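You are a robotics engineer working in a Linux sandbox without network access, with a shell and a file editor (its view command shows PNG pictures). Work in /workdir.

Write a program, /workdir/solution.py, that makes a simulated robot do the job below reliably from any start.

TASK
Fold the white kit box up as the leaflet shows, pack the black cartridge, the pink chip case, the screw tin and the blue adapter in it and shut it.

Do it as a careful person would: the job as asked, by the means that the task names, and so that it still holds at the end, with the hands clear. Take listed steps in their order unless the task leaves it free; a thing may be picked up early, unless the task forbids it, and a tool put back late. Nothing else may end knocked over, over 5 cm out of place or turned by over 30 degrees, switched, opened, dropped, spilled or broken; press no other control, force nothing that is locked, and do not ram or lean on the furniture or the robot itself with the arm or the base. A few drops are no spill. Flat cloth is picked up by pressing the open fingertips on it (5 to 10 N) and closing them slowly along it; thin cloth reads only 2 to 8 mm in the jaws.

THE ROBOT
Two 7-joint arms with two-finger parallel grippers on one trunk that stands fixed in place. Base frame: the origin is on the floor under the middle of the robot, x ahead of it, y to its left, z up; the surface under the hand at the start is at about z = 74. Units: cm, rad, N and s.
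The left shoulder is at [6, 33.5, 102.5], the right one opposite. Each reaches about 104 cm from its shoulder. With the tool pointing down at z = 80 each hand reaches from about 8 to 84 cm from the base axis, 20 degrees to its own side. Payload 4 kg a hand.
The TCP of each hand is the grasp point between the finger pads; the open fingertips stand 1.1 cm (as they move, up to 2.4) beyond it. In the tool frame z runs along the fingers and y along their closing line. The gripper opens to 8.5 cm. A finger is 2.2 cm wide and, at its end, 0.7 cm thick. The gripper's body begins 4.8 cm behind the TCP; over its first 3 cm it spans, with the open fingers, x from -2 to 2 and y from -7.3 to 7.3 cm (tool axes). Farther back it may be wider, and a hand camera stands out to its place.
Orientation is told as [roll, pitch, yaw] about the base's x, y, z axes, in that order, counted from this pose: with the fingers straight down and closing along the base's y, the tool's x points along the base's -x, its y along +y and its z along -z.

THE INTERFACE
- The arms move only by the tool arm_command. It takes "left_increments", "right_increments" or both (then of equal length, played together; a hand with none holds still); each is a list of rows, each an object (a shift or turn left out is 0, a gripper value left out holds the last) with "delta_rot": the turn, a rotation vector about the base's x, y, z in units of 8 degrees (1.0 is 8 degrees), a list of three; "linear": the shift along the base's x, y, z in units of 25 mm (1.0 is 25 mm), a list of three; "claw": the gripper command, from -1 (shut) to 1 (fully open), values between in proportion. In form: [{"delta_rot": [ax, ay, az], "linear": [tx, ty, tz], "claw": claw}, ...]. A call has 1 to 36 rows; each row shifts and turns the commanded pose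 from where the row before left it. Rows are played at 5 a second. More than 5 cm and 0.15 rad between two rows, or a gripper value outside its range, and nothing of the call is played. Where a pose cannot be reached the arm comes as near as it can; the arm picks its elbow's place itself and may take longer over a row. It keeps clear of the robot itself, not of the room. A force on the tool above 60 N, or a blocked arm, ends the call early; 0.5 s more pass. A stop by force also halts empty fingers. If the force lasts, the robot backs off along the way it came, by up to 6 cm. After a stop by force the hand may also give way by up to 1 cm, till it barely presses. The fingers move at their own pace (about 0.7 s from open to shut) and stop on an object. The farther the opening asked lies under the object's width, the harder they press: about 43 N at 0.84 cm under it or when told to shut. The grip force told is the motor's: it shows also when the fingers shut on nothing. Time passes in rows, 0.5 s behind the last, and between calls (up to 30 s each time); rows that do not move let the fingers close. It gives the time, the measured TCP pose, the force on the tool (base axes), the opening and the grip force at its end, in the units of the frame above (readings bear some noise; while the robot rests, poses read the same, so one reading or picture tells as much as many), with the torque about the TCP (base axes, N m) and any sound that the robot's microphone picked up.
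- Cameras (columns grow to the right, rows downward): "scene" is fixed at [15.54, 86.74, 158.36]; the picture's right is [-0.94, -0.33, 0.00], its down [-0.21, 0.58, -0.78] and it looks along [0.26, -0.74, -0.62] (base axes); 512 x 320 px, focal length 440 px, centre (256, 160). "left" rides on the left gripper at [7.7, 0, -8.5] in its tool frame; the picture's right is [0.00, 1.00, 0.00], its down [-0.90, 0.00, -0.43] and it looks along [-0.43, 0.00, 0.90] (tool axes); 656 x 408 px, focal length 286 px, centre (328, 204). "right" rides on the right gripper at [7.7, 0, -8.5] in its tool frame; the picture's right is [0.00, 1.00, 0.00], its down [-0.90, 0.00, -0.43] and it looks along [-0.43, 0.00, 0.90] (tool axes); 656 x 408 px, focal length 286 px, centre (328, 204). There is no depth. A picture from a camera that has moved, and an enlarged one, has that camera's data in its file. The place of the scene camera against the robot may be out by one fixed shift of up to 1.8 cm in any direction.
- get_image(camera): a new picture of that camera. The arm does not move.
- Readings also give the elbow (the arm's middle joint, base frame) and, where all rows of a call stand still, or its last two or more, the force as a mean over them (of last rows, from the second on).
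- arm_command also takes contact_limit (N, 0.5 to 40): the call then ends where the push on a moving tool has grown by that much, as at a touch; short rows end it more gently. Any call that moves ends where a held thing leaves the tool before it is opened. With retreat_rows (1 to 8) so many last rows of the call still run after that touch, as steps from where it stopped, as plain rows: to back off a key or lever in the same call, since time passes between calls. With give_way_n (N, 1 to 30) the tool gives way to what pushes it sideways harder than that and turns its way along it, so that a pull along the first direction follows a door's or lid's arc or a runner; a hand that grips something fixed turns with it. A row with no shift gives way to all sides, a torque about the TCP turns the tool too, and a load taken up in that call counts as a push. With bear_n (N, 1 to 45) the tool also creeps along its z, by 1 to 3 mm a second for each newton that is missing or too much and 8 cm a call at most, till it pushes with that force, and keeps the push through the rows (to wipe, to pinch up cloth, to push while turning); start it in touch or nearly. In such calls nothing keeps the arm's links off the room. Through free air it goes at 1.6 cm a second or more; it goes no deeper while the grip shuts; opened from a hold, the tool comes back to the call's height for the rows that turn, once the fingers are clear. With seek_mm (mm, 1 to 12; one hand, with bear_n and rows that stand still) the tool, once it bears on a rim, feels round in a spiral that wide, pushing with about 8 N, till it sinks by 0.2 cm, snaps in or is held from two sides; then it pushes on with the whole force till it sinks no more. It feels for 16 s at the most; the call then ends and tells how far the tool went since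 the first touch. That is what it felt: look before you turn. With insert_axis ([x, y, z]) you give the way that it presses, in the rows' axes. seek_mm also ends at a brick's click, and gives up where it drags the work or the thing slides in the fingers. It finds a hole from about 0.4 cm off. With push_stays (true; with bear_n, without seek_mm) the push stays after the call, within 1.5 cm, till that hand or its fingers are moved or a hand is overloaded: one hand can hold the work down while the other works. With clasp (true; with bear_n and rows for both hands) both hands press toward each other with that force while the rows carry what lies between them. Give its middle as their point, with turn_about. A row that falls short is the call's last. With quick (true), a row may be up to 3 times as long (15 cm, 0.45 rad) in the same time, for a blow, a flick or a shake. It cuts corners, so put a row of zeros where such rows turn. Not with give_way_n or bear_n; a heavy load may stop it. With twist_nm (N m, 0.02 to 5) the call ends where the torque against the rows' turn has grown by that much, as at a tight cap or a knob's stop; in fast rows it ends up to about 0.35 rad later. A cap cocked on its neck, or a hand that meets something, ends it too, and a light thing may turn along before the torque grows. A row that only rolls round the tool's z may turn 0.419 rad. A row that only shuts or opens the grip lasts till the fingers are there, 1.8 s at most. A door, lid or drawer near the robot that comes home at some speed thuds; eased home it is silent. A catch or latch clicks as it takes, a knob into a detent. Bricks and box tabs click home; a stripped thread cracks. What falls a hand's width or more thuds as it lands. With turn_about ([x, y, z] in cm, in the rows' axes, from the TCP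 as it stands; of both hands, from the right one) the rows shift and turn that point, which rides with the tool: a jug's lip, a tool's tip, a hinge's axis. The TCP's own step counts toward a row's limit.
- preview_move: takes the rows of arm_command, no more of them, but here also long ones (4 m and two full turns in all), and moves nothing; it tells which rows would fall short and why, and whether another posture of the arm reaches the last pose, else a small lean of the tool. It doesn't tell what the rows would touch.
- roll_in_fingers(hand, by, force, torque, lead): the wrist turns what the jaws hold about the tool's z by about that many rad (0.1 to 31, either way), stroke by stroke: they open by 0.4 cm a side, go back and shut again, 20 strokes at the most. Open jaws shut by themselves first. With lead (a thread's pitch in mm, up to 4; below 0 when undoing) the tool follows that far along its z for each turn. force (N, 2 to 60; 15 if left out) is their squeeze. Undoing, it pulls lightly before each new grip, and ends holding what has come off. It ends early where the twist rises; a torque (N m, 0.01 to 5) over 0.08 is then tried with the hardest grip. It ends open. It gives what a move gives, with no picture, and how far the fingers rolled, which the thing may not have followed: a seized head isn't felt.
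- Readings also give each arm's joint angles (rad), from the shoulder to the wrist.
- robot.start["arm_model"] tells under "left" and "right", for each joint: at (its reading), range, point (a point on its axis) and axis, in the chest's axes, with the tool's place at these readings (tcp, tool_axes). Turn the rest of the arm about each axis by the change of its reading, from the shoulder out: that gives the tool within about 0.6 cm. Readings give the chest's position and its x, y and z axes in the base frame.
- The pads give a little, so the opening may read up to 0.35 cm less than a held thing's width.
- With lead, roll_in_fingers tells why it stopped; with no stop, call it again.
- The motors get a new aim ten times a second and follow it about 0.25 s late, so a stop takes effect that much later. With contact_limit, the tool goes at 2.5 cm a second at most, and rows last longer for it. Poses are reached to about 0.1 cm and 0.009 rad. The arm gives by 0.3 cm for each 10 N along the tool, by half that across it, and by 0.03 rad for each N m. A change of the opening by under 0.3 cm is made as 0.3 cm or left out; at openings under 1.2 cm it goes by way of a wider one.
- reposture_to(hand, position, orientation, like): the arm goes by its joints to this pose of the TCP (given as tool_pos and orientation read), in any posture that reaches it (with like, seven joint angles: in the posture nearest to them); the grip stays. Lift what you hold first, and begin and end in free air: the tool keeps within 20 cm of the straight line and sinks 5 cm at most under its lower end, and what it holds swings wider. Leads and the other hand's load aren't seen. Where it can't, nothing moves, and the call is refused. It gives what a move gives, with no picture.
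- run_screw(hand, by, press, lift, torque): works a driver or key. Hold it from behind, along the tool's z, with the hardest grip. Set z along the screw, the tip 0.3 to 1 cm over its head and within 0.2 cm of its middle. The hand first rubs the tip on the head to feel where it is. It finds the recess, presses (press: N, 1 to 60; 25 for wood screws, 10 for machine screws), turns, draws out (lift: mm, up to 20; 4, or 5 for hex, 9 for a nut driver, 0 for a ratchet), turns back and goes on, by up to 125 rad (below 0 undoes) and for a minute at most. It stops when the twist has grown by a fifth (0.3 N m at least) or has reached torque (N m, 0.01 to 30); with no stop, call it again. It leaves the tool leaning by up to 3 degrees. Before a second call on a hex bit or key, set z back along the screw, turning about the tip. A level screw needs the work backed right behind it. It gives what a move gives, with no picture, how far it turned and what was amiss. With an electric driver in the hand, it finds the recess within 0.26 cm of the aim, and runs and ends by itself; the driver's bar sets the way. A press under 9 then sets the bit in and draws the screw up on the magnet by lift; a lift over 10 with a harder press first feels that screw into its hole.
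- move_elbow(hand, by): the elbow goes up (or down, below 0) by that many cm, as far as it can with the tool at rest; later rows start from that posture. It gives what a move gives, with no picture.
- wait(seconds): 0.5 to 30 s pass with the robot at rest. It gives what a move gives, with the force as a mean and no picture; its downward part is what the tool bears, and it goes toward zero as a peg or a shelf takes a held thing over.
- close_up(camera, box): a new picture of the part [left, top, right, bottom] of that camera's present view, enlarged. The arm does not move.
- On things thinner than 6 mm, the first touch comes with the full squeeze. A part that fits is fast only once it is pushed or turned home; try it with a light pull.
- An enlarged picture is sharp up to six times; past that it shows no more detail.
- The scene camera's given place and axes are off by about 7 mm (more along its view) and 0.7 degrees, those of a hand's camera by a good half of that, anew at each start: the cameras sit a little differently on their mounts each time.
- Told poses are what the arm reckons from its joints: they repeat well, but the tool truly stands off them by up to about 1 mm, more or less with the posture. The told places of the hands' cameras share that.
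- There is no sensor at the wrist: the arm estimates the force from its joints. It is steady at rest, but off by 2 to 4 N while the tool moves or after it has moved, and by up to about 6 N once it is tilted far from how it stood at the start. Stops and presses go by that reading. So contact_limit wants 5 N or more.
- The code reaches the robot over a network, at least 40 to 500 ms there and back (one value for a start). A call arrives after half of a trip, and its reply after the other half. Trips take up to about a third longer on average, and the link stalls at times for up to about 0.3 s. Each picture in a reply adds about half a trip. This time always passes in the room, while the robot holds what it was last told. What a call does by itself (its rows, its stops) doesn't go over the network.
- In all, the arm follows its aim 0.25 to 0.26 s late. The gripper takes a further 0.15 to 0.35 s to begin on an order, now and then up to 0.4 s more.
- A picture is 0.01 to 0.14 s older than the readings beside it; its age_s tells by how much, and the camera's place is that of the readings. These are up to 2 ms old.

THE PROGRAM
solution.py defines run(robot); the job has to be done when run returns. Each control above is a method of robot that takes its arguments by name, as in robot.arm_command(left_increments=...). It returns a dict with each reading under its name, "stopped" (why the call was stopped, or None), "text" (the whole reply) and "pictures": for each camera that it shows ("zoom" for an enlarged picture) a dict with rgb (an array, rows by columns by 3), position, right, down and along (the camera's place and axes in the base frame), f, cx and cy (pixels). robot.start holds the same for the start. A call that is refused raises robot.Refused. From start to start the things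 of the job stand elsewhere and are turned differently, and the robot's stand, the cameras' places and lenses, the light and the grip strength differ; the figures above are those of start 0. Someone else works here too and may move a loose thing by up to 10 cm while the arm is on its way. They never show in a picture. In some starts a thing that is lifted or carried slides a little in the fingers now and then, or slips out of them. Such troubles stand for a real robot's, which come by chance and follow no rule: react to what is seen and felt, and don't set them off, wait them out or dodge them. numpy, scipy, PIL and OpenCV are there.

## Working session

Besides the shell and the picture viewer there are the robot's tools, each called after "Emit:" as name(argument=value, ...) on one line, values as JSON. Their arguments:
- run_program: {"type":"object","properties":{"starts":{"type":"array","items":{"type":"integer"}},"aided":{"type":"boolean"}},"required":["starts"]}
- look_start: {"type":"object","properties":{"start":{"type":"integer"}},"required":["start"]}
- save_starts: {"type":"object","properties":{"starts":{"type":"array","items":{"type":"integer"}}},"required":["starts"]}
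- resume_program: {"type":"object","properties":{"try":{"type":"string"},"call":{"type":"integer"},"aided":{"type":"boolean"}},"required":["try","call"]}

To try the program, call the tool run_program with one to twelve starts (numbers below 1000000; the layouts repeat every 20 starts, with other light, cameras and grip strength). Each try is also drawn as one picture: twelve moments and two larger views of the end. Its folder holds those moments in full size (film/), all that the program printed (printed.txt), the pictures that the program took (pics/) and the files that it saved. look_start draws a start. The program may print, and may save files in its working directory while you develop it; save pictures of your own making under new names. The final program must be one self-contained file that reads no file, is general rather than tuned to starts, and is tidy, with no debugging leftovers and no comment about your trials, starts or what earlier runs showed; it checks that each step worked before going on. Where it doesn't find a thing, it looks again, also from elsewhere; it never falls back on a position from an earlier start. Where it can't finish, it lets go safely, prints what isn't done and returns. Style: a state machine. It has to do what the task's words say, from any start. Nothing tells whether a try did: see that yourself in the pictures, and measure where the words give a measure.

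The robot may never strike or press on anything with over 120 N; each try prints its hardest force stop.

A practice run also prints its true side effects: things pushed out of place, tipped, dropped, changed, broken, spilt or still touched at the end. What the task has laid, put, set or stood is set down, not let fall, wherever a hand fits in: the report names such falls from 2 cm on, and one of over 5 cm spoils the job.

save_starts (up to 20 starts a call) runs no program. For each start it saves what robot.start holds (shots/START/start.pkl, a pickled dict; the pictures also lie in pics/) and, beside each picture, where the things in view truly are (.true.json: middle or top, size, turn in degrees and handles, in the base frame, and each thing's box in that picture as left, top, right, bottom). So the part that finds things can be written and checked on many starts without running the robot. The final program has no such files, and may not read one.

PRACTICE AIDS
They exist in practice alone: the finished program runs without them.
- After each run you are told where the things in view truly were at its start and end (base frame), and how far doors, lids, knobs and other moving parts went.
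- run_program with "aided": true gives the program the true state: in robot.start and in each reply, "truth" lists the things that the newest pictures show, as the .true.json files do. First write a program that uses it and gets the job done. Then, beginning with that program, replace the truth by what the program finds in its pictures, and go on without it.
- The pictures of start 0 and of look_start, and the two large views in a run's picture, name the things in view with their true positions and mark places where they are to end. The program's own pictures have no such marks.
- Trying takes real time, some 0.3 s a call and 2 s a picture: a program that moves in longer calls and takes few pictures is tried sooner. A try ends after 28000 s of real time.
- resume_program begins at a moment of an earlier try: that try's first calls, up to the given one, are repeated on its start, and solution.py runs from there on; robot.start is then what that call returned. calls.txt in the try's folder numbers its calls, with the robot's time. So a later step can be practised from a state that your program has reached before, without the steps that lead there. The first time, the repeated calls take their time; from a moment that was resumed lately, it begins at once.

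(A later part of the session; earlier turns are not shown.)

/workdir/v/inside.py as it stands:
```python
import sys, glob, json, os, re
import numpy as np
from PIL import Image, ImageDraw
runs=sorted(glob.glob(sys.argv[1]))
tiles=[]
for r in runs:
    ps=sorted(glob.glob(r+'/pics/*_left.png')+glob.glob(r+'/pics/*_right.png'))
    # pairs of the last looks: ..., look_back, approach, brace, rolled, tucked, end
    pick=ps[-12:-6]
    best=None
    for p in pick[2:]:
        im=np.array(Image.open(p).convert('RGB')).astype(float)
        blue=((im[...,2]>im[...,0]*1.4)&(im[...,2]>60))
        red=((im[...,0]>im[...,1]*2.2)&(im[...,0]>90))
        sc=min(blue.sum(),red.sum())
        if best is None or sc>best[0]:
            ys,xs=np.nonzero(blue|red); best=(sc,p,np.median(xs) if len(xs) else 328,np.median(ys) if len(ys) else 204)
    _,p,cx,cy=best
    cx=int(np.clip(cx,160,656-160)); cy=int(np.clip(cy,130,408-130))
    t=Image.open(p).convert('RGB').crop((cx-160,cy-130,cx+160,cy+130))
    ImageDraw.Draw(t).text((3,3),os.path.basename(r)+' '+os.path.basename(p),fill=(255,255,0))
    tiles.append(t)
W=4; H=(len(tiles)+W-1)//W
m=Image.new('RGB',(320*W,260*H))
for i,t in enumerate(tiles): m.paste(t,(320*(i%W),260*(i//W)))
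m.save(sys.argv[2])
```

Emit:
run_program(starts=[140,141,142,143,144,145,146,147,148,149])

```text
start 140: the program ran to its end; ended at 872 s after 405 calls; force stops 0; side effects: none; picture: runs/104_start140/film.png
truly, at the start (base frame, cm): white kit box middle [43.8, -5.9, 74.1], turned -100.0 degrees; black cartridge middle [61.0, 23.0, 74.9], turned -94.0 degrees; white kit box inside top [43.9, -5.9, 74.3], turned -100.0 degrees; pink chip case middle [54.3, 14.2, 75.0], turned -179.0 degrees; screw tin middle [54.4, -28.2, 75.0], turned 50.0 degrees; blue adapter middle [40.5, -24.5, 74.8], turned -69.0 degrees; white kit box left back ear middle [55.0, 3.1, 74.1], turned to 0.0 degrees (shut 90.0, open 0.0); white kit box left side middle [45.7, 4.8, 74.1], turned to 0.0 degrees (shut 90.0, open 0.0); white kit box left lid wing middle [64.1, 0.5, 74.1], turned to 0.0 degrees (shut 90.0, open 0.0); white kit box left front ear middle [36.0, 6.4, 74.1], turned to -0.0 degrees (shut 90.0, open 0.0); white kit box right back ear middle [51.3, -18.2, 74.1], turned to 0.0 degrees (shut 90.0, open 0.0); white kit box right side middle [41.9, -16.6, 74.1], turned to 0.0 degrees (shut 90.0, open 0.0); white kit box back wall middle [53.2, -7.6, 74.1], turned to -0.0 degrees (shut 90.0, open 0.0); white kit box right lid wing middle [60.7, -18.9, 74.1], turned to 0.0 degrees (shut 90.0, open 0.0); white kit box lid middle [62.1, -9.1, 74.1], turned to 0.0 degrees (shut 90.0, open 0.0); white kit box front wall middle [34.3, -4.2, 74.1], turned to -0.0 degrees (shut 90.0, open 0.0)
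truly, at the end (base frame, cm): white kit box inside top [38.5, -4.2, 74.3], turned -114.0 degrees; white kit box wall top middle [31.9, -1.2, 78.5], turned to 88.4 degrees (shut 90.0, open 0.0); white kit box front wall middle [31.6, -1.1, 76.3], turned to 89.3 degrees (shut 90.0, open 0.0); white kit box inner wall middle [32.2, -1.4, 76.4], turned to 90.7 degrees (shut 90.0, open 0.0); white kit box lid flap middle [32.5, -1.5, 76.3], turned to 88.5 degrees (shut 90.0, open 0.0); white kit box lid middle [38.8, -4.4, 78.2], turned to 91.7 degrees (shut 90.0, open 0.0); white kit box back wall middle [45.1, -7.2, 76.3], turned to 90.0 degrees (shut 90.0, open 0.0); white kit box right lid wing middle [35.2, -11.7, 76.6], turned to 93.4 degrees (shut 90.0, open 0.0); white kit box left lid wing middle [41.9, 3.1, 76.6], turned to 92.8 degrees (shut 90.0, open 0.0); white kit box right side middle [34.8, -12.1, 76.3], turned to 89.2 degrees (shut 90.0, open 0.0); white kit box left side middle [41.9, 3.7, 76.3], turned to 89.2 degrees (shut 90.0, open 0.0); leaflet middle [87.5, -1.7, 87.3], turned -91.0 degrees; joystick cover middle [49.5, -48.0, 76.3], turned -88.0 degrees; fire button middle [37.5, -44.5, 75.4], turned -90.0 degrees
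truly, parts that move: white kit box left back ear turns from 90 (shut) to 0 (open) degrees: 0 at the start, -27 to 145.3 on the way, 89.5 at the end; white kit box left side turns from 90 (shut) to 0 (open) degrees: 0 at the start, 0 to 145.9 on the way, 89.2 at the end; white kit box left lid wing turns from 90 (shut) to 0 (open) degrees: 0 at the start, 0 to 162.3 on the way, 92.8 at the end; white kit box left front ear turns from 90 (shut) to 0 (open) degrees: -0 at the start, -27.1 to 146.1 on the way, 89.5 at the end; white kit box right back ear turns from 90 (shut) to 0 (open) degrees: 0 at the start, -29.7 to 146.3 on the way, 89.5 at the end; white kit box right side turns from 90 (shut) to 0 (open) degrees: 0 at the start, -0.1 to 147.1 on the way, 89.2 at the end; white kit box back wall turns from 90 (shut) to 0 (open) degrees: -0 at the start, -0.1 to 90.6 on the way, 90 at the end; white kit box right lid wing turns from 90 (shut) to 0 (open) degrees: 0 at the start, 0 to 162.2 on the way, 93.4 at the end
pack a part: the screw tin is no longer where it was
The box is folded, packed and shut.

start 141: the program ran to its end; ended at 922 s after 428 calls; force stops 1, the hardest at 60 N; side effects: none; picture: runs/104_start141/film.png
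truly, at the start (base frame, cm): white kit box middle [48.1, 2.3, 74.1], turned -125.0 degrees; black cartridge middle [74.3, 20.2, 74.9], turned 146.0 degrees; white kit box inside top [48.2, 2.2, 74.3], turned -125.0 degrees; pink chip case middle [52.9, 23.6, 75.0], turned -84.0 degrees; screw tin middle [49.2, -18.5, 75.0], turned 178.0 degrees; blue adapter middle [41.7, -22.3, 74.8], turned -99.0 degrees; fire button middle [42.5, -34.5, 75.4], turned -90.0 degrees; white kit box right lid wing middle [58.0, -16.5, 74.1], turned to 0.0 degrees (shut 90.0, open 0.0); joystick cover middle [54.5, -38.0, 76.3], turned -88.0 degrees; white kit box right back ear middle [49.8, -12.0, 74.1], turned to 0.0 degrees (shut 90.0, open 0.0); fire button middle [42.5, -40.9, 75.4], turned -90.0 degrees; white kit box right side middle [41.9, -6.6, 74.1], turned to 0.0 degrees (shut 90.0, open 0.0); white kit box left front ear middle [46.2, 16.7, 74.1], turned to -0.0 degrees (shut 90.0, open 0.0); white kit box lid middle [63.4, -8.3, 74.1], turned to 0.0 degrees (shut 90.0, open 0.0); white kit box back wall middle [55.9, -3.2, 74.1], turned to -0.0 degrees (shut 90.0, open 0.0); white kit box wall top middle [38.1, 9.1, 74.1], turned to -0.0 degrees (shut 90.0, open 0.0)
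truly, at the end (base frame, cm): white kit box inside top [48.3, 4.1, 74.3], turned -132.0 degrees; white kit box wall top middle [42.8, 8.9, 78.5], turned to 86.5 degrees (shut 90.0, open 0.0); white kit box front wall middle [42.6, 9.1, 76.3], turned to 89.3 degrees (shut 90.0, open 0.0); white kit box inner wall middle [43.1, 8.6, 76.4], turned to 92.6 degrees (shut 90.0, open 0.0); white kit box lid flap middle [43.4, 8.4, 76.2], turned to 87.9 degrees (shut 90.0, open 0.0); white kit box lid middle [48.5, 3.8, 78.2], turned to 92.3 degrees (shut 90.0, open 0.0); white kit box back wall middle [53.7, -0.7, 76.3], turned to 90.0 degrees (shut 90.0, open 0.0); white kit box right lid wing middle [43.0, -2.0, 76.5], turned to 95.6 degrees (shut 90.0, open 0.0); white kit box left lid wing middle [53.7, 10.0, 76.5], turned to 94.1 degrees (shut 90.0, open 0.0); white kit box right side middle [42.4, -2.3, 76.3], turned to 89.3 degrees (shut 90.0, open 0.0); white kit box left side middle [53.9, 10.7, 76.3], turned to 89.3 degrees (shut 90.0, open 0.0); leaflet middle [93.5, -6.3, 87.3], turned -100.0 degrees; joystick cover middle [54.5, -38.0, 76.3], turned -88.0 degrees; fire button middle [42.5, -34.5, 75.4], turned -90.0 degrees; fire button middle [42.5, -40.9, 75.4], turned -90.0 degrees
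truly, parts that move: white kit box right lid wing turns from 90 (shut) to 0 (open) degrees: 0 at the start, 0 to 167.3 on the way, 95.6 at the end; white kit box right back ear turns from 90 (shut) to 0 (open) degrees: 0 at the start, -21 to 145.8 on the way, 89.5 at the end; white kit box right side turns from 90 (shut) to 0 (open) degrees: 0 at the start, 0 to 143.6 on the way, 89.3 at the end; white kit box left front ear turns from 90 (shut) to 0 (open) degrees: -0 at the start, -21.7 to 144.8 on the way, 89.5 at the end; white kit box lid turns from 90 (shut) to 0 (open) degrees: 0 at the start, -0.1 to 92.3 on the way, 92.3 at the end; white kit box back wall turns from 90 (shut) to 0 (open) degrees: -0 at the start, -0.1 to 90.7 on the way, 90 at the end; white kit box wall top turns from 90 (shut) to 0 (open) degrees: -0 at the start, -0 to 98.9 on the way, 86.5 at the end; white kit box inner wall turns from 90 (shut) to 0 (open) degrees: 0 at the start, -0.3 to 108.8 on the way, 92.6 at the end
fold a side: a move was stopped (stopped in row 3 (left hand): the force on the tool passed its limit at 60 N (the readings are from after the stop); the commanded pose is now the measured one)
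The box is folded, packed and shut.

start 142: the program ran to its end; ended at 784 s after 369 calls; force stops 0; side effects: none; picture: runs/104_start142/film.png
truly, at the start (base frame, cm): white kit box middle [40.0, 1.7, 74.1], turned -70.0 degrees; black cartridge middle [42.4, 26.7, 74.9], turned -58.0 degrees; white kit box inside top [40.1, 1.7, 74.3], turned -70.0 degrees; pink chip case middle [55.3, 27.5, 75.0], turned -51.0 degrees; screw tin middle [43.1, -23.8, 75.0], turned 172.0 degrees; blue adapter middle [32.4, -21.6, 74.8], turned 5.0 degrees; white kit box right side middle [43.6, -8.5, 74.1], turned to 0.0 degrees (shut 90.0, open 0.0); white kit box right back ear middle [52.6, -5.3, 74.1], turned to 0.0 degrees (shut 90.0, open 0.0); joystick cover middle [44.5, -38.0, 76.3], turned -88.0 degrees; white kit box right front ear middle [34.4, -11.8, 74.1], turned to -0.0 degrees (shut 90.0, open 0.0); white kit box right lid wing middle [61.1, -1.2, 74.1], turned to 0.0 degrees (shut 90.0, open 0.0); white kit box left back ear middle [45.3, 15.0, 74.1], turned to 0.0 degrees (shut 90.0, open 0.0); white kit box left lid wing middle [54.5, 17.3, 74.1], turned to 0.0 degrees (shut 90.0, open 0.0); white kit box back wall middle [49.0, 4.9, 74.1], turned to -0.0 degrees (shut 90.0, open 0.0); white kit box front wall middle [31.0, -1.6, 74.1], turned to -0.0 degrees (shut 90.0, open 0.0); white kit box left side middle [36.3, 11.9, 74.1], turned to 0.0 degrees (shut 90.0, open 0.0)
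truly, at the end (base frame, cm): white kit box inside top [40.4, 1.6, 74.3], turned -63.0 degrees; white kit box wall top middle [34.0, -1.7, 78.5], turned to 89.0 degrees (shut 90.0, open 0.0); white kit box lid flap middle [34.6, -1.4, 76.4], turned to 88.6 degrees (shut 90.0, open 0.0); white kit box front wall middle [33.7, -1.9, 76.3], turned to 89.3 degrees (shut 90.0, open 0.0); white kit box inner wall middle [34.3, -1.5, 76.3], turned to 90.0 degrees (shut 90.0, open 0.0); white kit box lid middle [40.8, 1.8, 78.3], turned to 91.6 degrees (shut 90.0, open 0.0); white kit box back wall middle [46.9, 4.9, 76.3], turned to 89.7 degrees (shut 90.0, open 0.0); white kit box right lid wing middle [44.3, -5.5, 76.7], turned to 92.8 degrees (shut 90.0, open 0.0); white kit box left lid wing middle [36.8, 8.9, 76.7], turned to 91.9 degrees (shut 90.0, open 0.0); white kit box right side middle [44.3, -6.2, 76.3], turned to 89.2 degrees (shut 90.0, open 0.0); white kit box left side middle [36.3, 9.3, 76.3], turned to 89.2 degrees (shut 90.0, open 0.0); leaflet middle [84.6, -8.6, 87.3], turned -90.0 degrees; fire button middle [32.5, -34.5, 75.4], turned -90.0 degrees; joystick cover middle [44.5, -38.0, 76.3], turned -88.0 degrees; fire button middle [32.5, -40.9, 75.4], turned -90.0 degrees
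truly, parts that move: white kit box right side turns from 90 (shut) to 0 (open) degrees: 0 at the start, 0 to 145.9 on the way, 89.2 at the end; white kit box right back ear turns from 90 (shut) to 0 (open) degrees: 0 at the start, -27.1 to 145.5 on the way, 89.5 at the end; white kit box right front ear turns from 90 (shut) to 0 (open) degrees: -0 at the start, -27.2 to 146.3 on the way, 89.5 at the end; white kit box right lid wing turns from 90 (shut) to 0 (open) degrees: 0 at the start, 0 to 162.5 on the way, 92.8 at the end; white kit box left back ear turns from 90 (shut) to 0 (open) degrees: 0 at the start, -27.8 to 148.3 on the way, 89.5 at the end; white kit box left lid wing turns from 90 (shut) to 0 (open) degrees: 0 at the start, -0.5 to 160 on the way, 91.9 at the end; white kit box back wall turns from 90 (shut) to 0 (open) degrees: -0 at the start, -0.1 to 90.6 on the way, 89.7 at the end; white kit box front wall turns from 90 (shut) to 0 (open) degrees: -0 at the start, -0.1 to 90.7 on the way, 89.3 at the end
The box is folded, packed and shut.

start 143: the program ran to its end; ended at 866 s after 396 calls; force stops 0; side effects: none; picture: runs/104_start143/film.png
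truly, at the start (base frame, cm): white kit box middle [46.3, -1.2, 74.1], turned -83.0 degrees; black cartridge middle [62.5, 24.1, 74.9], turned 18.0 degrees; white kit box inside top [46.4, -1.2, 74.3], turned -83.0 degrees; pink chip case middle [46.8, 18.6, 75.0], turned -139.0 degrees; screw tin middle [61.7, -18.1, 75.0], turned -139.0 degrees; blue adapter middle [38.3, -22.3, 74.8], turned -29.0 degrees; white kit box left back ear middle [54.5, 10.6, 74.1], turned to 0.0 degrees (shut 90.0, open 0.0); white kit box left side middle [45.0, 9.5, 74.1], turned to 0.0 degrees (shut 90.0, open 0.0); white kit box left lid wing middle [63.9, 10.7, 74.1], turned to 0.0 degrees (shut 90.0, open 0.0); white kit box left front ear middle [35.3, 8.4, 74.1], turned to -0.0 degrees (shut 90.0, open 0.0); white kit box back wall middle [55.8, -0.1, 74.1], turned to -0.0 degrees (shut 90.0, open 0.0); white kit box right side middle [47.5, -12.0, 74.1], turned to 0.0 degrees (shut 90.0, open 0.0); white kit box lid middle [64.8, 0.9, 74.1], turned to 0.0 degrees (shut 90.0, open 0.0); joystick cover middle [49.5, -43.0, 76.3], turned -88.0 degrees; white kit box right back ear middle [56.9, -10.9, 74.1], turned to 0.0 degrees (shut 90.0, open 0.0); white kit box right front ear middle [37.8, -13.1, 74.1], turned to -0.0 degrees (shut 90.0, open 0.0)
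truly, at the end (base frame, cm): white kit box inside top [48.6, -7.4, 74.3], turned -43.0 degrees; white kit box wall top middle [43.6, -12.7, 78.5], turned to 89.2 degrees (shut 90.0, open 0.0); white kit box front wall middle [43.4, -13.0, 76.3], turned to 89.3 degrees (shut 90.0, open 0.0); white kit box inner wall middle [43.9, -12.5, 76.3], turned to 89.9 degrees (shut 90.0, open 0.0); white kit box lid flap middle [44.1, -12.2, 76.3], turned to 88.1 degrees (shut 90.0, open 0.0); white kit box lid middle [48.8, -7.2, 78.2], turned to 92.0 degrees (shut 90.0, open 0.0); white kit box back wall middle [53.5, -2.1, 76.3], turned to 89.9 degrees (shut 90.0, open 0.0); white kit box left lid wing middle [42.7, -1.8, 76.6], turned to 94.4 degrees (shut 90.0, open 0.0); white kit box right lid wing middle [54.6, -12.8, 76.6], turned to 92.4 degrees (shut 90.0, open 0.0); white kit box left side middle [42.1, -1.6, 76.3], turned to 89.3 degrees (shut 90.0, open 0.0); white kit box right side middle [54.8, -13.4, 76.3], turned to 89.3 degrees (shut 90.0, open 0.0); leaflet middle [88.6, 6.9, 87.3], turned -81.0 degrees; fire button middle [37.5, -39.5, 75.4], turned -90.0 degrees; joystick cover middle [49.5, -43.0, 76.3], turned -88.0 degrees; fire button middle [37.5, -45.9, 75.4], turned -90.0 degrees
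truly, parts that move: white kit box left back ear turns from 90 (shut) to 0 (open) degrees: 0 at the start, -27.9 to 144.5 on the way, 89.5 at the end; white kit box left side turns from 90 (shut) to 0 (open) degrees: 0 at the start, 0 to 146.6 on the way, 89.3 at the end; white kit box left lid wing turns from 90 (shut) to 0 (open) degrees: 0 at the start, 0 to 164.5 on the way, 94.4 at the end; white kit box left front ear turns from 90 (shut) to 0 (open) degrees: -0 at the start, -27.9 to 147 on the way, 89.5 at the end; white kit box back wall turns from 90 (shut) to 0 (open) degrees: -0 at the start, -0.1 to 90.6 on the way, 89.9 at the end; white kit box right side turns from 90 (shut) to 0 (open) degrees: 0 at the start, 0 to 145.7 on the way, 89.3 at the end; white kit box lid turns from 90 (shut) to 0 (open) degrees: 0 at the start, 0 to 92 on the way, 92 at the end; white kit box right back ear turns from 90 (shut) to 0 (open) degrees: 0 at the start, -26.5 to 144.9 on the way, 89.5 at the end
The box is folded, packed and shut.

start 144: the program ran to its end; ended at 790 s after 369 calls; force stops 0; side effects: none; picture: runs/104_start144/film.png
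truly, at the start (base frame, cm): white kit box middle [44.4, 4.5, 74.1], turned -88.0 degrees; black cartridge middle [71.3, 33.9, 74.9], turned 173.0 degrees; white kit box inside top [44.6, 4.5, 74.3], turned -88.0 degrees; pink chip case middle [64.7, 25.0, 75.0], turned -37.0 degrees; screw tin middle [61.4, -12.4, 75.0], turned -100.0 degrees; blue adapter middle [40.3, -19.2, 74.8], turned -72.0 degrees; white kit box left back ear middle [53.6, 15.6, 74.1], turned to 0.0 degrees (shut 90.0, open 0.0); joystick cover middle [49.5, -33.0, 76.3], turned -88.0 degrees; white kit box right back ear middle [54.3, -5.9, 74.1], turned to 0.0 degrees (shut 90.0, open 0.0); white kit box left side middle [44.1, 15.3, 74.1], turned to 0.0 degrees (shut 90.0, open 0.0); nylon spacer middle [56.1, 56.7, 74.7], turned -90.0 degrees; white kit box right side middle [44.8, -6.3, 74.1], turned to 0.0 degrees (shut 90.0, open 0.0); white kit box left lid wing middle [63.0, 15.0, 74.1], turned to 0.0 degrees (shut 90.0, open 0.0); white kit box right lid wing middle [63.6, -4.7, 74.1], turned to 0.0 degrees (shut 90.0, open 0.0); fire button middle [37.5, -29.5, 75.4], turned -90.0 degrees; nylon spacer middle [55.7, 61.0, 74.7], turned -90.0 degrees
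truly, at the end (base frame, cm): white kit box inside top [38.7, 2.8, 74.3], turned -66.0 degrees; white kit box wall top middle [32.1, -0.1, 78.5], turned to 89.0 degrees (shut 90.0, open 0.0); white kit box front wall middle [31.8, -0.3, 76.3], turned to 89.3 degrees (shut 90.0, open 0.0); white kit box inner wall middle [32.4, 0.0, 76.3], turned to 90.1 degrees (shut 90.0, open 0.0); white kit box lid middle [39.0, 3.0, 78.2], turned to 92.1 degrees (shut 90.0, open 0.0); white kit box lid flap middle [32.7, 0.2, 76.3], turned to 88.1 degrees (shut 90.0, open 0.0); white kit box back wall middle [45.3, 5.8, 76.3], turned to 89.8 degrees (shut 90.0, open 0.0); white kit box right lid wing middle [42.1, -4.5, 76.6], turned to 93.6 degrees (shut 90.0, open 0.0); white kit box left lid wing middle [35.5, 10.3, 76.6], turned to 92.1 degrees (shut 90.0, open 0.0); white kit box right side middle [42.1, -5.2, 76.3], turned to 89.3 degrees (shut 90.0, open 0.0); white kit box left side middle [35.0, 10.7, 76.3], turned to 89.3 degrees (shut 90.0, open 0.0); leaflet middle [86.4, 3.8, 87.3], turned -96.0 degrees; fire button middle [37.5, -29.5, 75.4], turned -90.0 degrees; joystick cover middle [49.5, -33.0, 76.3], turned -88.0 degrees
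truly, parts that move: white kit box left back ear turns from 90 (shut) to 0 (open) degrees: 0 at the start, -27.5 to 146.5 on the way, 89.5 at the end; white kit box right back ear turns from 90 (shut) to 0 (open) degrees: 0 at the start, -26.6 to 144.8 on the way, 89.5 at the end; white kit box left side turns from 90 (shut) to 0 (open) degrees: 0 at the start, -0.1 to 146 on the way, 89.3 at the end; white kit box right side turns from 90 (shut) to 0 (open) degrees: 0 at the start, -0.1 to 145.7 on the way, 89.3 at the end; white kit box left lid wing turns from 90 (shut) to 0 (open) degrees: 0 at the start, -0.1 to 159.9 on the way, 92.1 at the end; white kit box right lid wing turns from 90 (shut) to 0 (open) degrees: 0 at the start, -0.9 to 163.4 on the way, 93.6 at the end; white kit box left front ear turns from 90 (shut) to 0 (open) degrees: -0 at the start, -27.5 to 146.7 on the way, 89.5 at the end; white kit box right front ear turns from 90 (shut) to 0 (open) degrees: -0 at the start, -26.7 to 145.5 on the way, 89.5 at the end
The box is folded, packed and shut.

start 145: the program ran to its end; ended at 896 s after 405 calls; force stops 0; side effects: none; picture: runs/104_start145/film.png
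truly, at the start (base frame, cm): white kit box middle [42.6, -6.8, 74.1], turned -79.0 degrees; black cartridge middle [38.6, 26.4, 74.9], turned -78.0 degrees; white kit box inside top [42.8, -6.8, 74.3], turned -79.0 degrees; pink chip case middle [54.4, 14.9, 75.0], turned 83.0 degrees; screw tin middle [51.4, -25.5, 75.0], turned 44.0 degrees; blue adapter middle [44.1, -25.9, 74.8], turned 17.0 degrees; white kit box right side middle [44.7, -17.4, 74.1], turned to 0.0 degrees (shut 90.0, open 0.0); white kit box right back ear middle [54.0, -15.5, 74.1], turned to 0.0 degrees (shut 90.0, open 0.0); white kit box right front ear middle [35.1, -19.3, 74.1], turned to -0.0 degrees (shut 90.0, open 0.0); joystick cover middle [49.5, -43.0, 76.3], turned -88.0 degrees; white kit box right lid wing middle [63.0, -12.8, 74.1], turned to 0.0 degrees (shut 90.0, open 0.0); white kit box back wall middle [52.0, -4.9, 74.1], turned to -0.0 degrees (shut 90.0, open 0.0); fire button middle [37.5, -39.5, 75.4], turned -90.0 degrees; white kit box front wall middle [33.2, -8.7, 74.1], turned to -0.0 degrees (shut 90.0, open 0.0); white kit box lid middle [60.9, -3.2, 74.1], turned to 0.0 degrees (shut 90.0, open 0.0); white kit box left back ear middle [49.8, 5.6, 74.1], turned to 0.0 degrees (shut 90.0, open 0.0)
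truly, at the end (base frame, cm): white kit box inside top [38.5, -3.3, 74.3], turned -115.0 degrees; white kit box wall top middle [31.9, -0.2, 78.5], turned to 90.3 degrees (shut 90.0, open 0.0); white kit box lid middle [39.0, -3.5, 78.3], turned to 94.2 degrees (shut 90.0, open 0.0); white kit box lid flap middle [32.6, -0.6, 76.4], turned to 85.3 degrees (shut 90.0, open 0.0); white kit box inner wall middle [32.2, -0.4, 76.3], turned to 88.8 degrees (shut 90.0, open 0.0); white kit box front wall middle [31.6, -0.1, 76.3], turned to 89.3 degrees (shut 90.0, open 0.0); white kit box right lid wing middle [35.4, -10.8, 76.6], turned to 90.5 degrees (shut 90.0, open 0.0); white kit box left lid wing middle [42.2, 4.0, 76.6], turned to 91.9 degrees (shut 90.0, open 0.0); white kit box right side middle [34.7, -11.1, 76.3], turned to 89.4 degrees (shut 90.0, open 0.0); white kit box left side middle [42.0, 4.7, 76.3], turned to 89.4 degrees (shut 90.0, open 0.0); white kit box back wall middle [45.2, -6.3, 76.3], turned to 87.2 degrees (shut 90.0, open 0.0); joystick cover middle [49.5, -43.0, 76.3], turned -88.0 degrees; fire button middle [37.5, -39.5, 75.4], turned -90.0 degrees; leaflet middle [89.2, 6.3, 87.3], turned -93.0 degrees; fire button middle [37.5, -45.9, 75.4], turned -90.0 degrees
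truly, parts that move: white kit box right side turns from 90 (shut) to 0 (open) degrees: 0 at the start, 0 to 146 on the way, 89.4 at the end; white kit box right back ear turns from 90 (shut) to 0 (open) degrees: 0 at the start, -27.4 to 149.1 on the way, 89.3 at the end; white kit box right front ear turns from 90 (shut) to 0 (open) degrees: -0 at the start, -27.4 to 146.5 on the way, 89.5 at the end; white kit box right lid wing turns from 90 (shut) to 0 (open) degrees: 0 at the start, 0 to 159.1 on the way, 90.5 at the end; white kit box back wall turns from 90 (shut) to 0 (open) degrees: -0 at the start, -0.1 to 90.6 on the way, 87.2 at the end; white kit box front wall turns from 90 (shut) to 0 (open) degrees: -0 at the start, -0.1 to 90.7 on the way, 89.3 at the end; white kit box lid turns from 90 (shut) to 0 (open) degrees: 0 at the start, -0.1 to 94.2 on the way, 94.2 at the end; white kit box left back ear turns from 90 (shut) to 0 (open) degrees: 0 at the start, -28.7 to 143.8 on the way, 90 at the end
shut the lid: the left hand could not reach its pose
The box is folded, packed and shut.

start 146: the program ran to its end; ended at 802 s after 375 calls; force stops 0; side effects: none; picture: runs/104_start146/film.png
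truly, at the start (base frame, cm): white kit box middle [41.1, 6.1, 74.2], turned 16.0 degrees; black cartridge middle [61.6, 12.4, 74.9], turned 52.0 degrees; white kit box inside top [41.1, 6.3, 74.3], turned 16.0 degrees; pink chip case middle [57.3, 26.7, 75.0], turned 61.0 degrees; screw tin middle [68.5, -22.0, 75.0], turned -26.0 degrees; blue adapter middle [51.5, -30.3, 74.8], turned 10.0 degrees; white kit box inner wall middle [45.1, -7.8, 74.2], turned to 0.0 degrees (shut 90.0, open 0.0); joystick cover middle [49.5, -43.0, 76.3], turned -88.0 degrees; white kit box wall top middle [44.4, -5.5, 74.2], turned to 0.0 degrees (shut 90.0, open 0.0); fire button middle [37.5, -39.5, 75.4], turned -90.0 degrees; white kit box front wall middle [43.7, -3.1, 74.2], turned to -0.0 degrees (shut 90.0, open 0.0); white kit box right front ear middle [54.2, -0.4, 74.2], turned to -0.0 degrees (shut 90.0, open 0.0); white kit box left front ear middle [33.4, -6.2, 74.2], turned to -0.0 degrees (shut 90.0, open 0.0); white kit box lid middle [36.1, 24.0, 74.1], turned to 0.1 degrees (shut 90.0, open 0.0); white kit box back wall middle [38.5, 15.3, 74.2], turned to -0.1 degrees (shut 90.0, open 0.0); white kit box right lid wing middle [45.4, 27.0, 74.1], turned to 0.0 degrees (shut 90.0, open 0.0)
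truly, at the end (base frame, cm): white kit box inside top [39.9, 3.6, 74.3], turned -55.0 degrees; white kit box wall top middle [33.9, -0.5, 78.5], turned to 88.5 degrees (shut 90.0, open 0.0); white kit box front wall middle [33.6, -0.7, 76.3], turned to 89.3 degrees (shut 90.0, open 0.0); white kit box inner wall middle [34.2, -0.3, 76.4], turned to 90.5 degrees (shut 90.0, open 0.0); white kit box lid flap middle [34.5, -0.1, 76.4], turned to 87.7 degrees (shut 90.0, open 0.0); white kit box lid middle [40.2, 3.8, 78.3], turned to 92.3 degrees (shut 90.0, open 0.0); white kit box back wall middle [45.8, 7.7, 76.3], turned to 89.2 degrees (shut 90.0, open 0.0); white kit box left lid wing middle [35.4, 10.3, 76.7], turned to 94.2 degrees (shut 90.0, open 0.0); white kit box right side middle [44.6, -3.6, 76.3], turned to 89.2 degrees (shut 90.0, open 0.0); white kit box left side middle [34.8, 10.7, 76.3], turned to 89.2 degrees (shut 90.0, open 0.0); nylon spacer middle [56.1, 46.7, 74.7], turned -90.0 degrees; leaflet middle [87.5, -10.3, 87.3], turned -84.0 degrees; fire button middle [37.5, -39.5, 75.4], turned -90.0 degrees; blue rig board middle [63.3, 52.0, 75.1], turned -92.0 degrees
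truly, parts that move: white kit box inner wall turns from 90 (shut) to 0 (open) degrees: 0 at the start, -0.3 to 104.9 on the way, 90.5 at the end; white kit box wall top turns from 90 (shut) to 0 (open) degrees: 0 at the start, 0 to 98.5 on the way, 88.5 at the end; white kit box front wall turns from 90 (shut) to 0 (open) degrees: -0 at the start, -0.1 to 90.7 on the way, 89.3 at the end; white kit box right front ear turns from 90 (shut) to 0 (open) degrees: -0 at the start, -16.5 to 143.5 on the way, 89.5 at the end; white kit box left front ear turns from 90 (shut) to 0 (open) degrees: -0 at the start, -26 to 142.5 on the way, 89.5 at the end; white kit box lid turns from 90 (shut) to 0 (open) degrees: 0.1 at the start, -0.3 to 92.3 on the way, 92.3 at the end; white kit box back wall turns from 90 (shut) to 0 (open) degrees: -0.1 at the start, -0.1 to 90.6 on the way, 89.2 at the end; white kit box right lid wing turns from 90 (shut) to 0 (open) degrees: 0 at the start, -0.2 to 167.5 on the way, 96 at the end
The box is folded, packed and shut.

start 147: the program ran to its end; ended at 1024 s after 447 calls; force stops 0; side effects: none; picture: runs/104_start147/film.png
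truly, at the start (base frame, cm): white kit box middle [53.7, -4.6, 74.1], turned -90.0 degrees; black cartridge middle [60.9, 31.5, 74.9], turned 87.0 degrees; white kit box inside top [53.9, -4.6, 74.3], turned -90.0 degrees; pink chip case middle [83.2, 9.1, 75.0], turned -11.0 degrees; screw tin middle [58.4, -27.2, 75.0], turned -31.0 degrees; blue adapter middle [44.6, -25.2, 74.8], turned -136.0 degrees; white kit box left side middle [53.8, 6.3, 74.1], turned to 0.0 degrees (shut 90.0, open 0.0); white kit box left front ear middle [44.0, 6.3, 74.1], turned to -0.0 degrees (shut 90.0, open 0.0); white kit box left back ear middle [63.3, 6.2, 74.1], turned to 0.0 degrees (shut 90.0, open 0.0); white kit box right front ear middle [43.9, -15.3, 74.1], turned to -0.0 degrees (shut 90.0, open 0.0); white kit box right side middle [53.6, -15.4, 74.1], turned to 0.0 degrees (shut 90.0, open 0.0); white kit box front wall middle [44.1, -4.5, 74.1], turned to -0.0 degrees (shut 90.0, open 0.0); white kit box wall top middle [41.6, -4.5, 74.1], turned to -0.0 degrees (shut 90.0, open 0.0); white kit box inner wall middle [39.2, -4.5, 74.1], turned to 0.0 degrees (shut 90.0, open 0.0); white kit box left lid wing middle [72.7, 5.2, 74.1], turned to 0.0 degrees (shut 90.0, open 0.0); white kit box back wall middle [63.3, -4.6, 74.1], turned to -0.0 degrees (shut 90.0, open 0.0)
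truly, at the end (base frame, cm): white kit box inside top [49.5, 8.6, 74.3], turned -141.0 degrees; white kit box wall top middle [44.9, 14.2, 78.5], turned to 85.3 degrees (shut 90.0, open 0.0); white kit box inner wall middle [45.1, 13.9, 76.4], turned to 93.8 degrees (shut 90.0, open 0.0); white kit box front wall middle [44.7, 14.5, 76.3], turned to 89.3 degrees (shut 90.0, open 0.0); white kit box lid flap middle [45.3, 13.6, 76.3], turned to 88.2 degrees (shut 90.0, open 0.0); white kit box lid middle [49.7, 8.3, 78.2], turned to 91.9 degrees (shut 90.0, open 0.0); white kit box back wall middle [54.0, 2.9, 76.3], turned to 90.0 degrees (shut 90.0, open 0.0); white kit box right lid wing middle [43.3, 3.4, 76.6], turned to 94.6 degrees (shut 90.0, open 0.0); white kit box left lid wing middle [55.8, 13.5, 76.6], turned to 95.9 degrees (shut 90.0, open 0.0); white kit box right side middle [42.6, 3.2, 76.3], turned to 89.3 degrees (shut 90.0, open 0.0); white kit box left side middle [56.1, 14.1, 76.3], turned to 89.3 degrees (shut 90.0, open 0.0); leaflet middle [99.7, -3.3, 87.3], turned -96.0 degrees; joystick cover middle [59.5, -43.0, 76.3], turned -88.0 degrees; nylon spacer middle [66.1, 46.7, 74.7], turned -90.0 degrees
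truly, parts that move: white kit box left side turns from 90 (shut) to 0 (open) degrees: 0 at the start, 0 to 144.9 on the way, 89.3 at the end; white kit box left front ear turns from 90 (shut) to 0 (open) degrees: -0 at the start, -24.5 to 146.7 on the way, 89.5 at the end; white kit box left back ear turns from 90 (shut) to 0 (open) degrees: 0 at the start, -24.4 to 148.4 on the way, 89.5 at the end; white kit box right front ear turns from 90 (shut) to 0 (open) degrees: -0 at the start, -24.6 to 143.5 on the way, 89.5 at the end; white kit box right side turns from 90 (shut) to 0 (open) degrees: 0 at the start, 0 to 145 on the way, 89.3 at the end; white kit box front wall turns from 90 (shut) to 0 (open) degrees: -0 at the start, -0.1 to 90.7 on the way, 89.3 at the end; white kit box wall top turns from 90 (shut) to 0 (open) degrees: -0 at the start, -0 to 98.6 on the way, 85.3 at the end; white kit box inner wall turns from 90 (shut) to 0 (open) degrees: 0 at the start, -0.3 to 108.6 on the way, 93.8 at the end
The box is folded, packed and shut.

start 148: the program ran to its end; ended at 905 s after 408 calls; force stops 0; side effects: none; picture: runs/104_start148/film.png
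truly, at the start (base frame, cm): white kit box middle [53.7, -8.6, 74.1], turned -110.0 degrees; black cartridge middle [52.4, 17.5, 74.9], turned -164.0 degrees; white kit box inside top [53.8, -8.6, 74.3], turned -110.0 degrees; pink chip case middle [72.5, 21.5, 75.0], turned -19.0 degrees; screw tin middle [62.7, -30.8, 75.0], turned -146.0 degrees; blue adapter middle [46.8, -35.5, 74.8], turned 154.0 degrees; white kit box left front ear middle [48.2, 5.0, 74.1], turned to -0.0 degrees (shut 90.0, open 0.0); white kit box left side middle [57.4, 1.6, 74.1], turned to 0.0 degrees (shut 90.0, open 0.0); white kit box right side middle [49.9, -18.7, 74.1], turned to 0.0 degrees (shut 90.0, open 0.0); white kit box right back ear middle [58.8, -22.0, 74.1], turned to 0.0 degrees (shut 90.0, open 0.0); white kit box right front ear middle [40.7, -15.3, 74.1], turned to -0.0 degrees (shut 90.0, open 0.0); fire button middle [47.5, -44.5, 75.4], turned -90.0 degrees; white kit box front wall middle [44.7, -5.2, 74.1], turned to -0.0 degrees (shut 90.0, open 0.0); white kit box left back ear middle [66.3, -1.7, 74.1], turned to 0.0 degrees (shut 90.0, open 0.0); white kit box wall top middle [42.3, -4.4, 74.1], turned to -0.0 degrees (shut 90.0, open 0.0); white kit box inner wall middle [40.0, -3.5, 74.1], turned to 0.0 degrees (shut 90.0, open 0.0)
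truly, at the end (base frame, cm): white kit box inside top [49.9, -11.0, 74.3], turned -43.0 degrees; white kit box wall top middle [44.9, -16.3, 78.5], turned to 87.1 degrees (shut 90.0, open 0.0); white kit box front wall middle [44.7, -16.5, 76.3], turned to 89.3 degrees (shut 90.0, open 0.0); white kit box inner wall middle [45.2, -16.0, 76.4], turned to 91.9 degrees (shut 90.0, open 0.0); white kit box lid flap middle [45.4, -15.7, 76.2], turned to 88.0 degrees (shut 90.0, open 0.0); white kit box lid middle [50.1, -10.7, 78.2], turned to 92.2 degrees (shut 90.0, open 0.0); white kit box back wall middle [54.9, -5.7, 76.3], turned to 90.0 degrees (shut 90.0, open 0.0); white kit box left lid wing middle [44.1, -5.3, 76.6], turned to 93.2 degrees (shut 90.0, open 0.0); white kit box right lid wing middle [55.8, -16.5, 76.6], turned to 93.9 degrees (shut 90.0, open 0.0); white kit box left side middle [43.5, -5.1, 76.3], turned to 89.3 degrees (shut 90.0, open 0.0); white kit box right side middle [56.1, -17.1, 76.3], turned to 89.3 degrees (shut 90.0, open 0.0); fire button middle [47.5, -44.5, 75.4], turned -90.0 degrees; joystick cover middle [59.5, -48.0, 76.3], turned -88.0 degrees; leaflet middle [96.3, -20.4, 87.3], turned -93.0 degrees
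truly, parts that move: white kit box left front ear turns from 90 (shut) to 0 (open) degrees: -0 at the start, -18.7 to 144.6 on the way, 89.5 at the end; white kit box left side turns from 90 (shut) to 0 (open) degrees: 0 at the start, 0 to 142.8 on the way, 89.3 at the end; white kit box right side turns from 90 (shut) to 0 (open) degrees: 0 at the start, 0 to 146 on the way, 89.3 at the end; white kit box right back ear turns from 90 (shut) to 0 (open) degrees: 0 at the start, -27.5 to 147.6 on the way, 90.2 at the end; white kit box right front ear turns from 90 (shut) to 0 (open) degrees: -0 at the start, -27.5 to 145.2 on the way, 89.5 at the end; white kit box front wall turns from 90 (shut) to 0 (open) degrees: -0 at the start, -0.1 to 90.7 on the way, 89.3 at the end; white kit box left back ear turns from 90 (shut) to 0 (open) degrees: 0 at the start, -18.7 to 146.8 on the way, 89.5 at the end; white kit box wall top turns from 90 (shut) to 0 (open) degrees: -0 at the start, -0 to 98.7 on the way, 87.1 at the end
The box is folded, packed and shut.

start 149: the program ran to its end; ended at 925 s after 412 calls; force stops 0; side effects: none; picture: runs/104_start149/film.png
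truly, at the start (base frame, cm): white kit box middle [37.9, -13.0, 74.1], turned -102.0 degrees; black cartridge middle [34.7, 15.0, 74.9], turned -150.0 degrees; white kit box inside top [38.0, -13.1, 74.3], turned -102.0 degrees; pink chip case middle [55.5, 3.3, 75.0], turned -135.0 degrees; screw tin middle [51.9, -35.4, 75.0], turned -144.0 degrees; blue adapter middle [29.5, -32.4, 74.8], turned 1.0 degrees; white kit box left side middle [40.2, -2.4, 74.1], turned to 0.0 degrees (shut 90.0, open 0.0); white kit box left back ear middle [49.5, -4.5, 74.1], turned to 0.0 degrees (shut 90.0, open 0.0); white kit box left front ear middle [30.6, -0.4, 74.1], turned to -0.0 degrees (shut 90.0, open 0.0); joystick cover middle [44.5, -48.0, 76.3], turned -88.0 degrees; white kit box left lid wing middle [58.4, -7.5, 74.1], turned to 0.0 degrees (shut 90.0, open 0.0); white kit box back wall middle [47.2, -15.1, 74.1], turned to -0.0 degrees (shut 90.0, open 0.0); white kit box front wall middle [28.5, -11.0, 74.1], turned to -0.0 degrees (shut 90.0, open 0.0); white kit box lid middle [56.1, -17.0, 74.1], turned to 0.0 degrees (shut 90.0, open 0.0); white kit box wall top middle [26.1, -10.4, 74.1], turned to -0.0 degrees (shut 90.0, open 0.0); fire button middle [32.5, -50.9, 75.4], turned -90.0 degrees
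truly, at the end (base frame, cm): white kit box inside top [37.6, -6.8, 74.3], turned -117.0 degrees; white kit box wall top middle [31.1, -3.4, 78.5], turned to 88.2 degrees (shut 90.0, open 0.0); white kit box lid flap middle [31.7, -3.8, 76.5], turned to 88.9 degrees (shut 90.0, open 0.0); white kit box front wall middle [30.8, -3.3, 76.3], turned to 89.3 degrees (shut 90.0, open 0.0); white kit box inner wall middle [31.4, -3.6, 76.4], turned to 90.9 degrees (shut 90.0, open 0.0); white kit box lid middle [37.8, -7.0, 78.3], turned to 91.3 degrees (shut 90.0, open 0.0); white kit box back wall middle [44.0, -10.1, 76.3], turned to 89.9 degrees (shut 90.0, open 0.0); white kit box right lid wing middle [33.9, -13.9, 76.7], turned to 96.7 degrees (shut 90.0, open 0.0); white kit box left lid wing middle [41.4, 0.3, 76.7], turned to 94.6 degrees (shut 90.0, open 0.0); white kit box right side middle [33.4, -14.4, 76.3], turned to 89.1 degrees (shut 90.0, open 0.0); white kit box left side middle [41.4, 1.0, 76.3], turned to 89.1 degrees (shut 90.0, open 0.0); leaflet middle [86.7, -17.6, 87.3], turned -94.0 degrees; joystick cover middle [44.5, -48.0, 76.3], turned -88.0 degrees; fire button middle [32.5, -44.5, 75.4], turned -90.0 degrees
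truly, parts that move: white kit box left side turns from 90 (shut) to 0 (open) degrees: 0 at the start, 0 to 146.5 on the way, 89.1 at the end; white kit box left back ear turns from 90 (shut) to 0 (open) degrees: 0 at the start, -27.9 to 147.8 on the way, 89.5 at the end; white kit box left front ear turns from 90 (shut) to 0 (open) degrees: -0 at the start, -27.9 to 145.2 on the way, 89.5 at the end; white kit box left lid wing turns from 90 (shut) to 0 (open) degrees: 0 at the start, 0 to 165.3 on the way, 94.6 at the end; white kit box back wall turns from 90 (shut) to 0 (open) degrees: -0 at the start, -0.1 to 90.6 on the way, 89.9 at the end; white kit box front wall turns from 90 (shut) to 0 (open) degrees: -0 at the start, -0.1 to 90.7 on the way, 89.3 at the end; white kit box lid turns from 90 (shut) to 0 (open) degrees: 0 at the start, -0.1 to 91.3 on the way, 91.3 at the end; white kit box wall top turns from 90 (shut) to 0 (open) degrees: -0 at the start, -0 to 98.4 on the way, 88.2 at the end
fold a side: the edge of the blank slips off the finger
The box is folded, packed and shut.
```

```bash
cd /workdir; python3 v/inside.py 'runs/104_*' /tmp/in.png; grep -c click runs/104_*/calls.txt; ls runs/104_start141; sed -n 1,60p runs/104_start141/calls.txt | cut -c1-220
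```

```text
runs/104_start140/calls.txt:0
runs/104_start141/calls.txt:0
runs/104_start142/calls.txt:0
runs/104_start143/calls.txt:0
runs/104_start144/calls.txt:0
runs/104_start145/calls.txt:0
runs/104_start146/calls.txt:0
runs/104_start147/calls.txt:0
runs/104_start148/calls.txt:0
runs/104_start149/calls.txt:0
calls.txt
film
film.png
pics
printed.txt
solution.py
1 2.8 s arm_command
2 2.9 s get_image
3 3.2 s get_image
4 5.9 s arm_command
5 6.1 s get_image
6 6.3 s get_image
7 14.3 s arm_command
8 15.1 s arm_command
9 15.2 s get_image
10 15.4 s get_image
11 19.7 s arm_command
12 19.8 s get_image
13 20.1 s get_image
14 36.6 s arm_command
15 37.6 s arm_command
16 37.8 s get_image
17 38.2 s get_image
18 40.1 s arm_command
19 42.5 s arm_command
20 44.5 s arm_command
21 44.6 s get_image
22 44.9 s get_image
23 46.4 s arm_command
24 48.1 s arm_command
25 49.5 s arm_command
26 52.7 s arm_command
27 54.8 s arm_command
28 59.2 s arm_command
29 66.1 s arm_command
30 69.0 s arm_command
31 70.7 s arm_command
32 72.9 s arm_command
33 73.0 s get_image
34 73.2 s get_image
35 79.6 s arm_command
36 79.7 s get_image
37 80.0 s get_image
38 81.9 s arm_command
39 84.3 s arm_command
40 86.3 s arm_command
41 86.4 s get_image
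42 86.7 s get_image
43 88.1 s arm_command
44 89.7 s arm_command
45 91.1 s arm_command
46 92.2 s arm_command
47 94.6 s arm_command
48 103.3 s arm_command
49 104.1 s arm_command
50 104.2 s get_image
51 104.4 s get_image
52 107.0 s arm_command
53 107.2 s get_image
54 107.4 s get_image
55 115.3 s arm_command
56 116.2 s arm_command
57 116.3 s get_image
58 116.5 s get_image
59 120.7 s arm_command
60 120.8 s get_image
```

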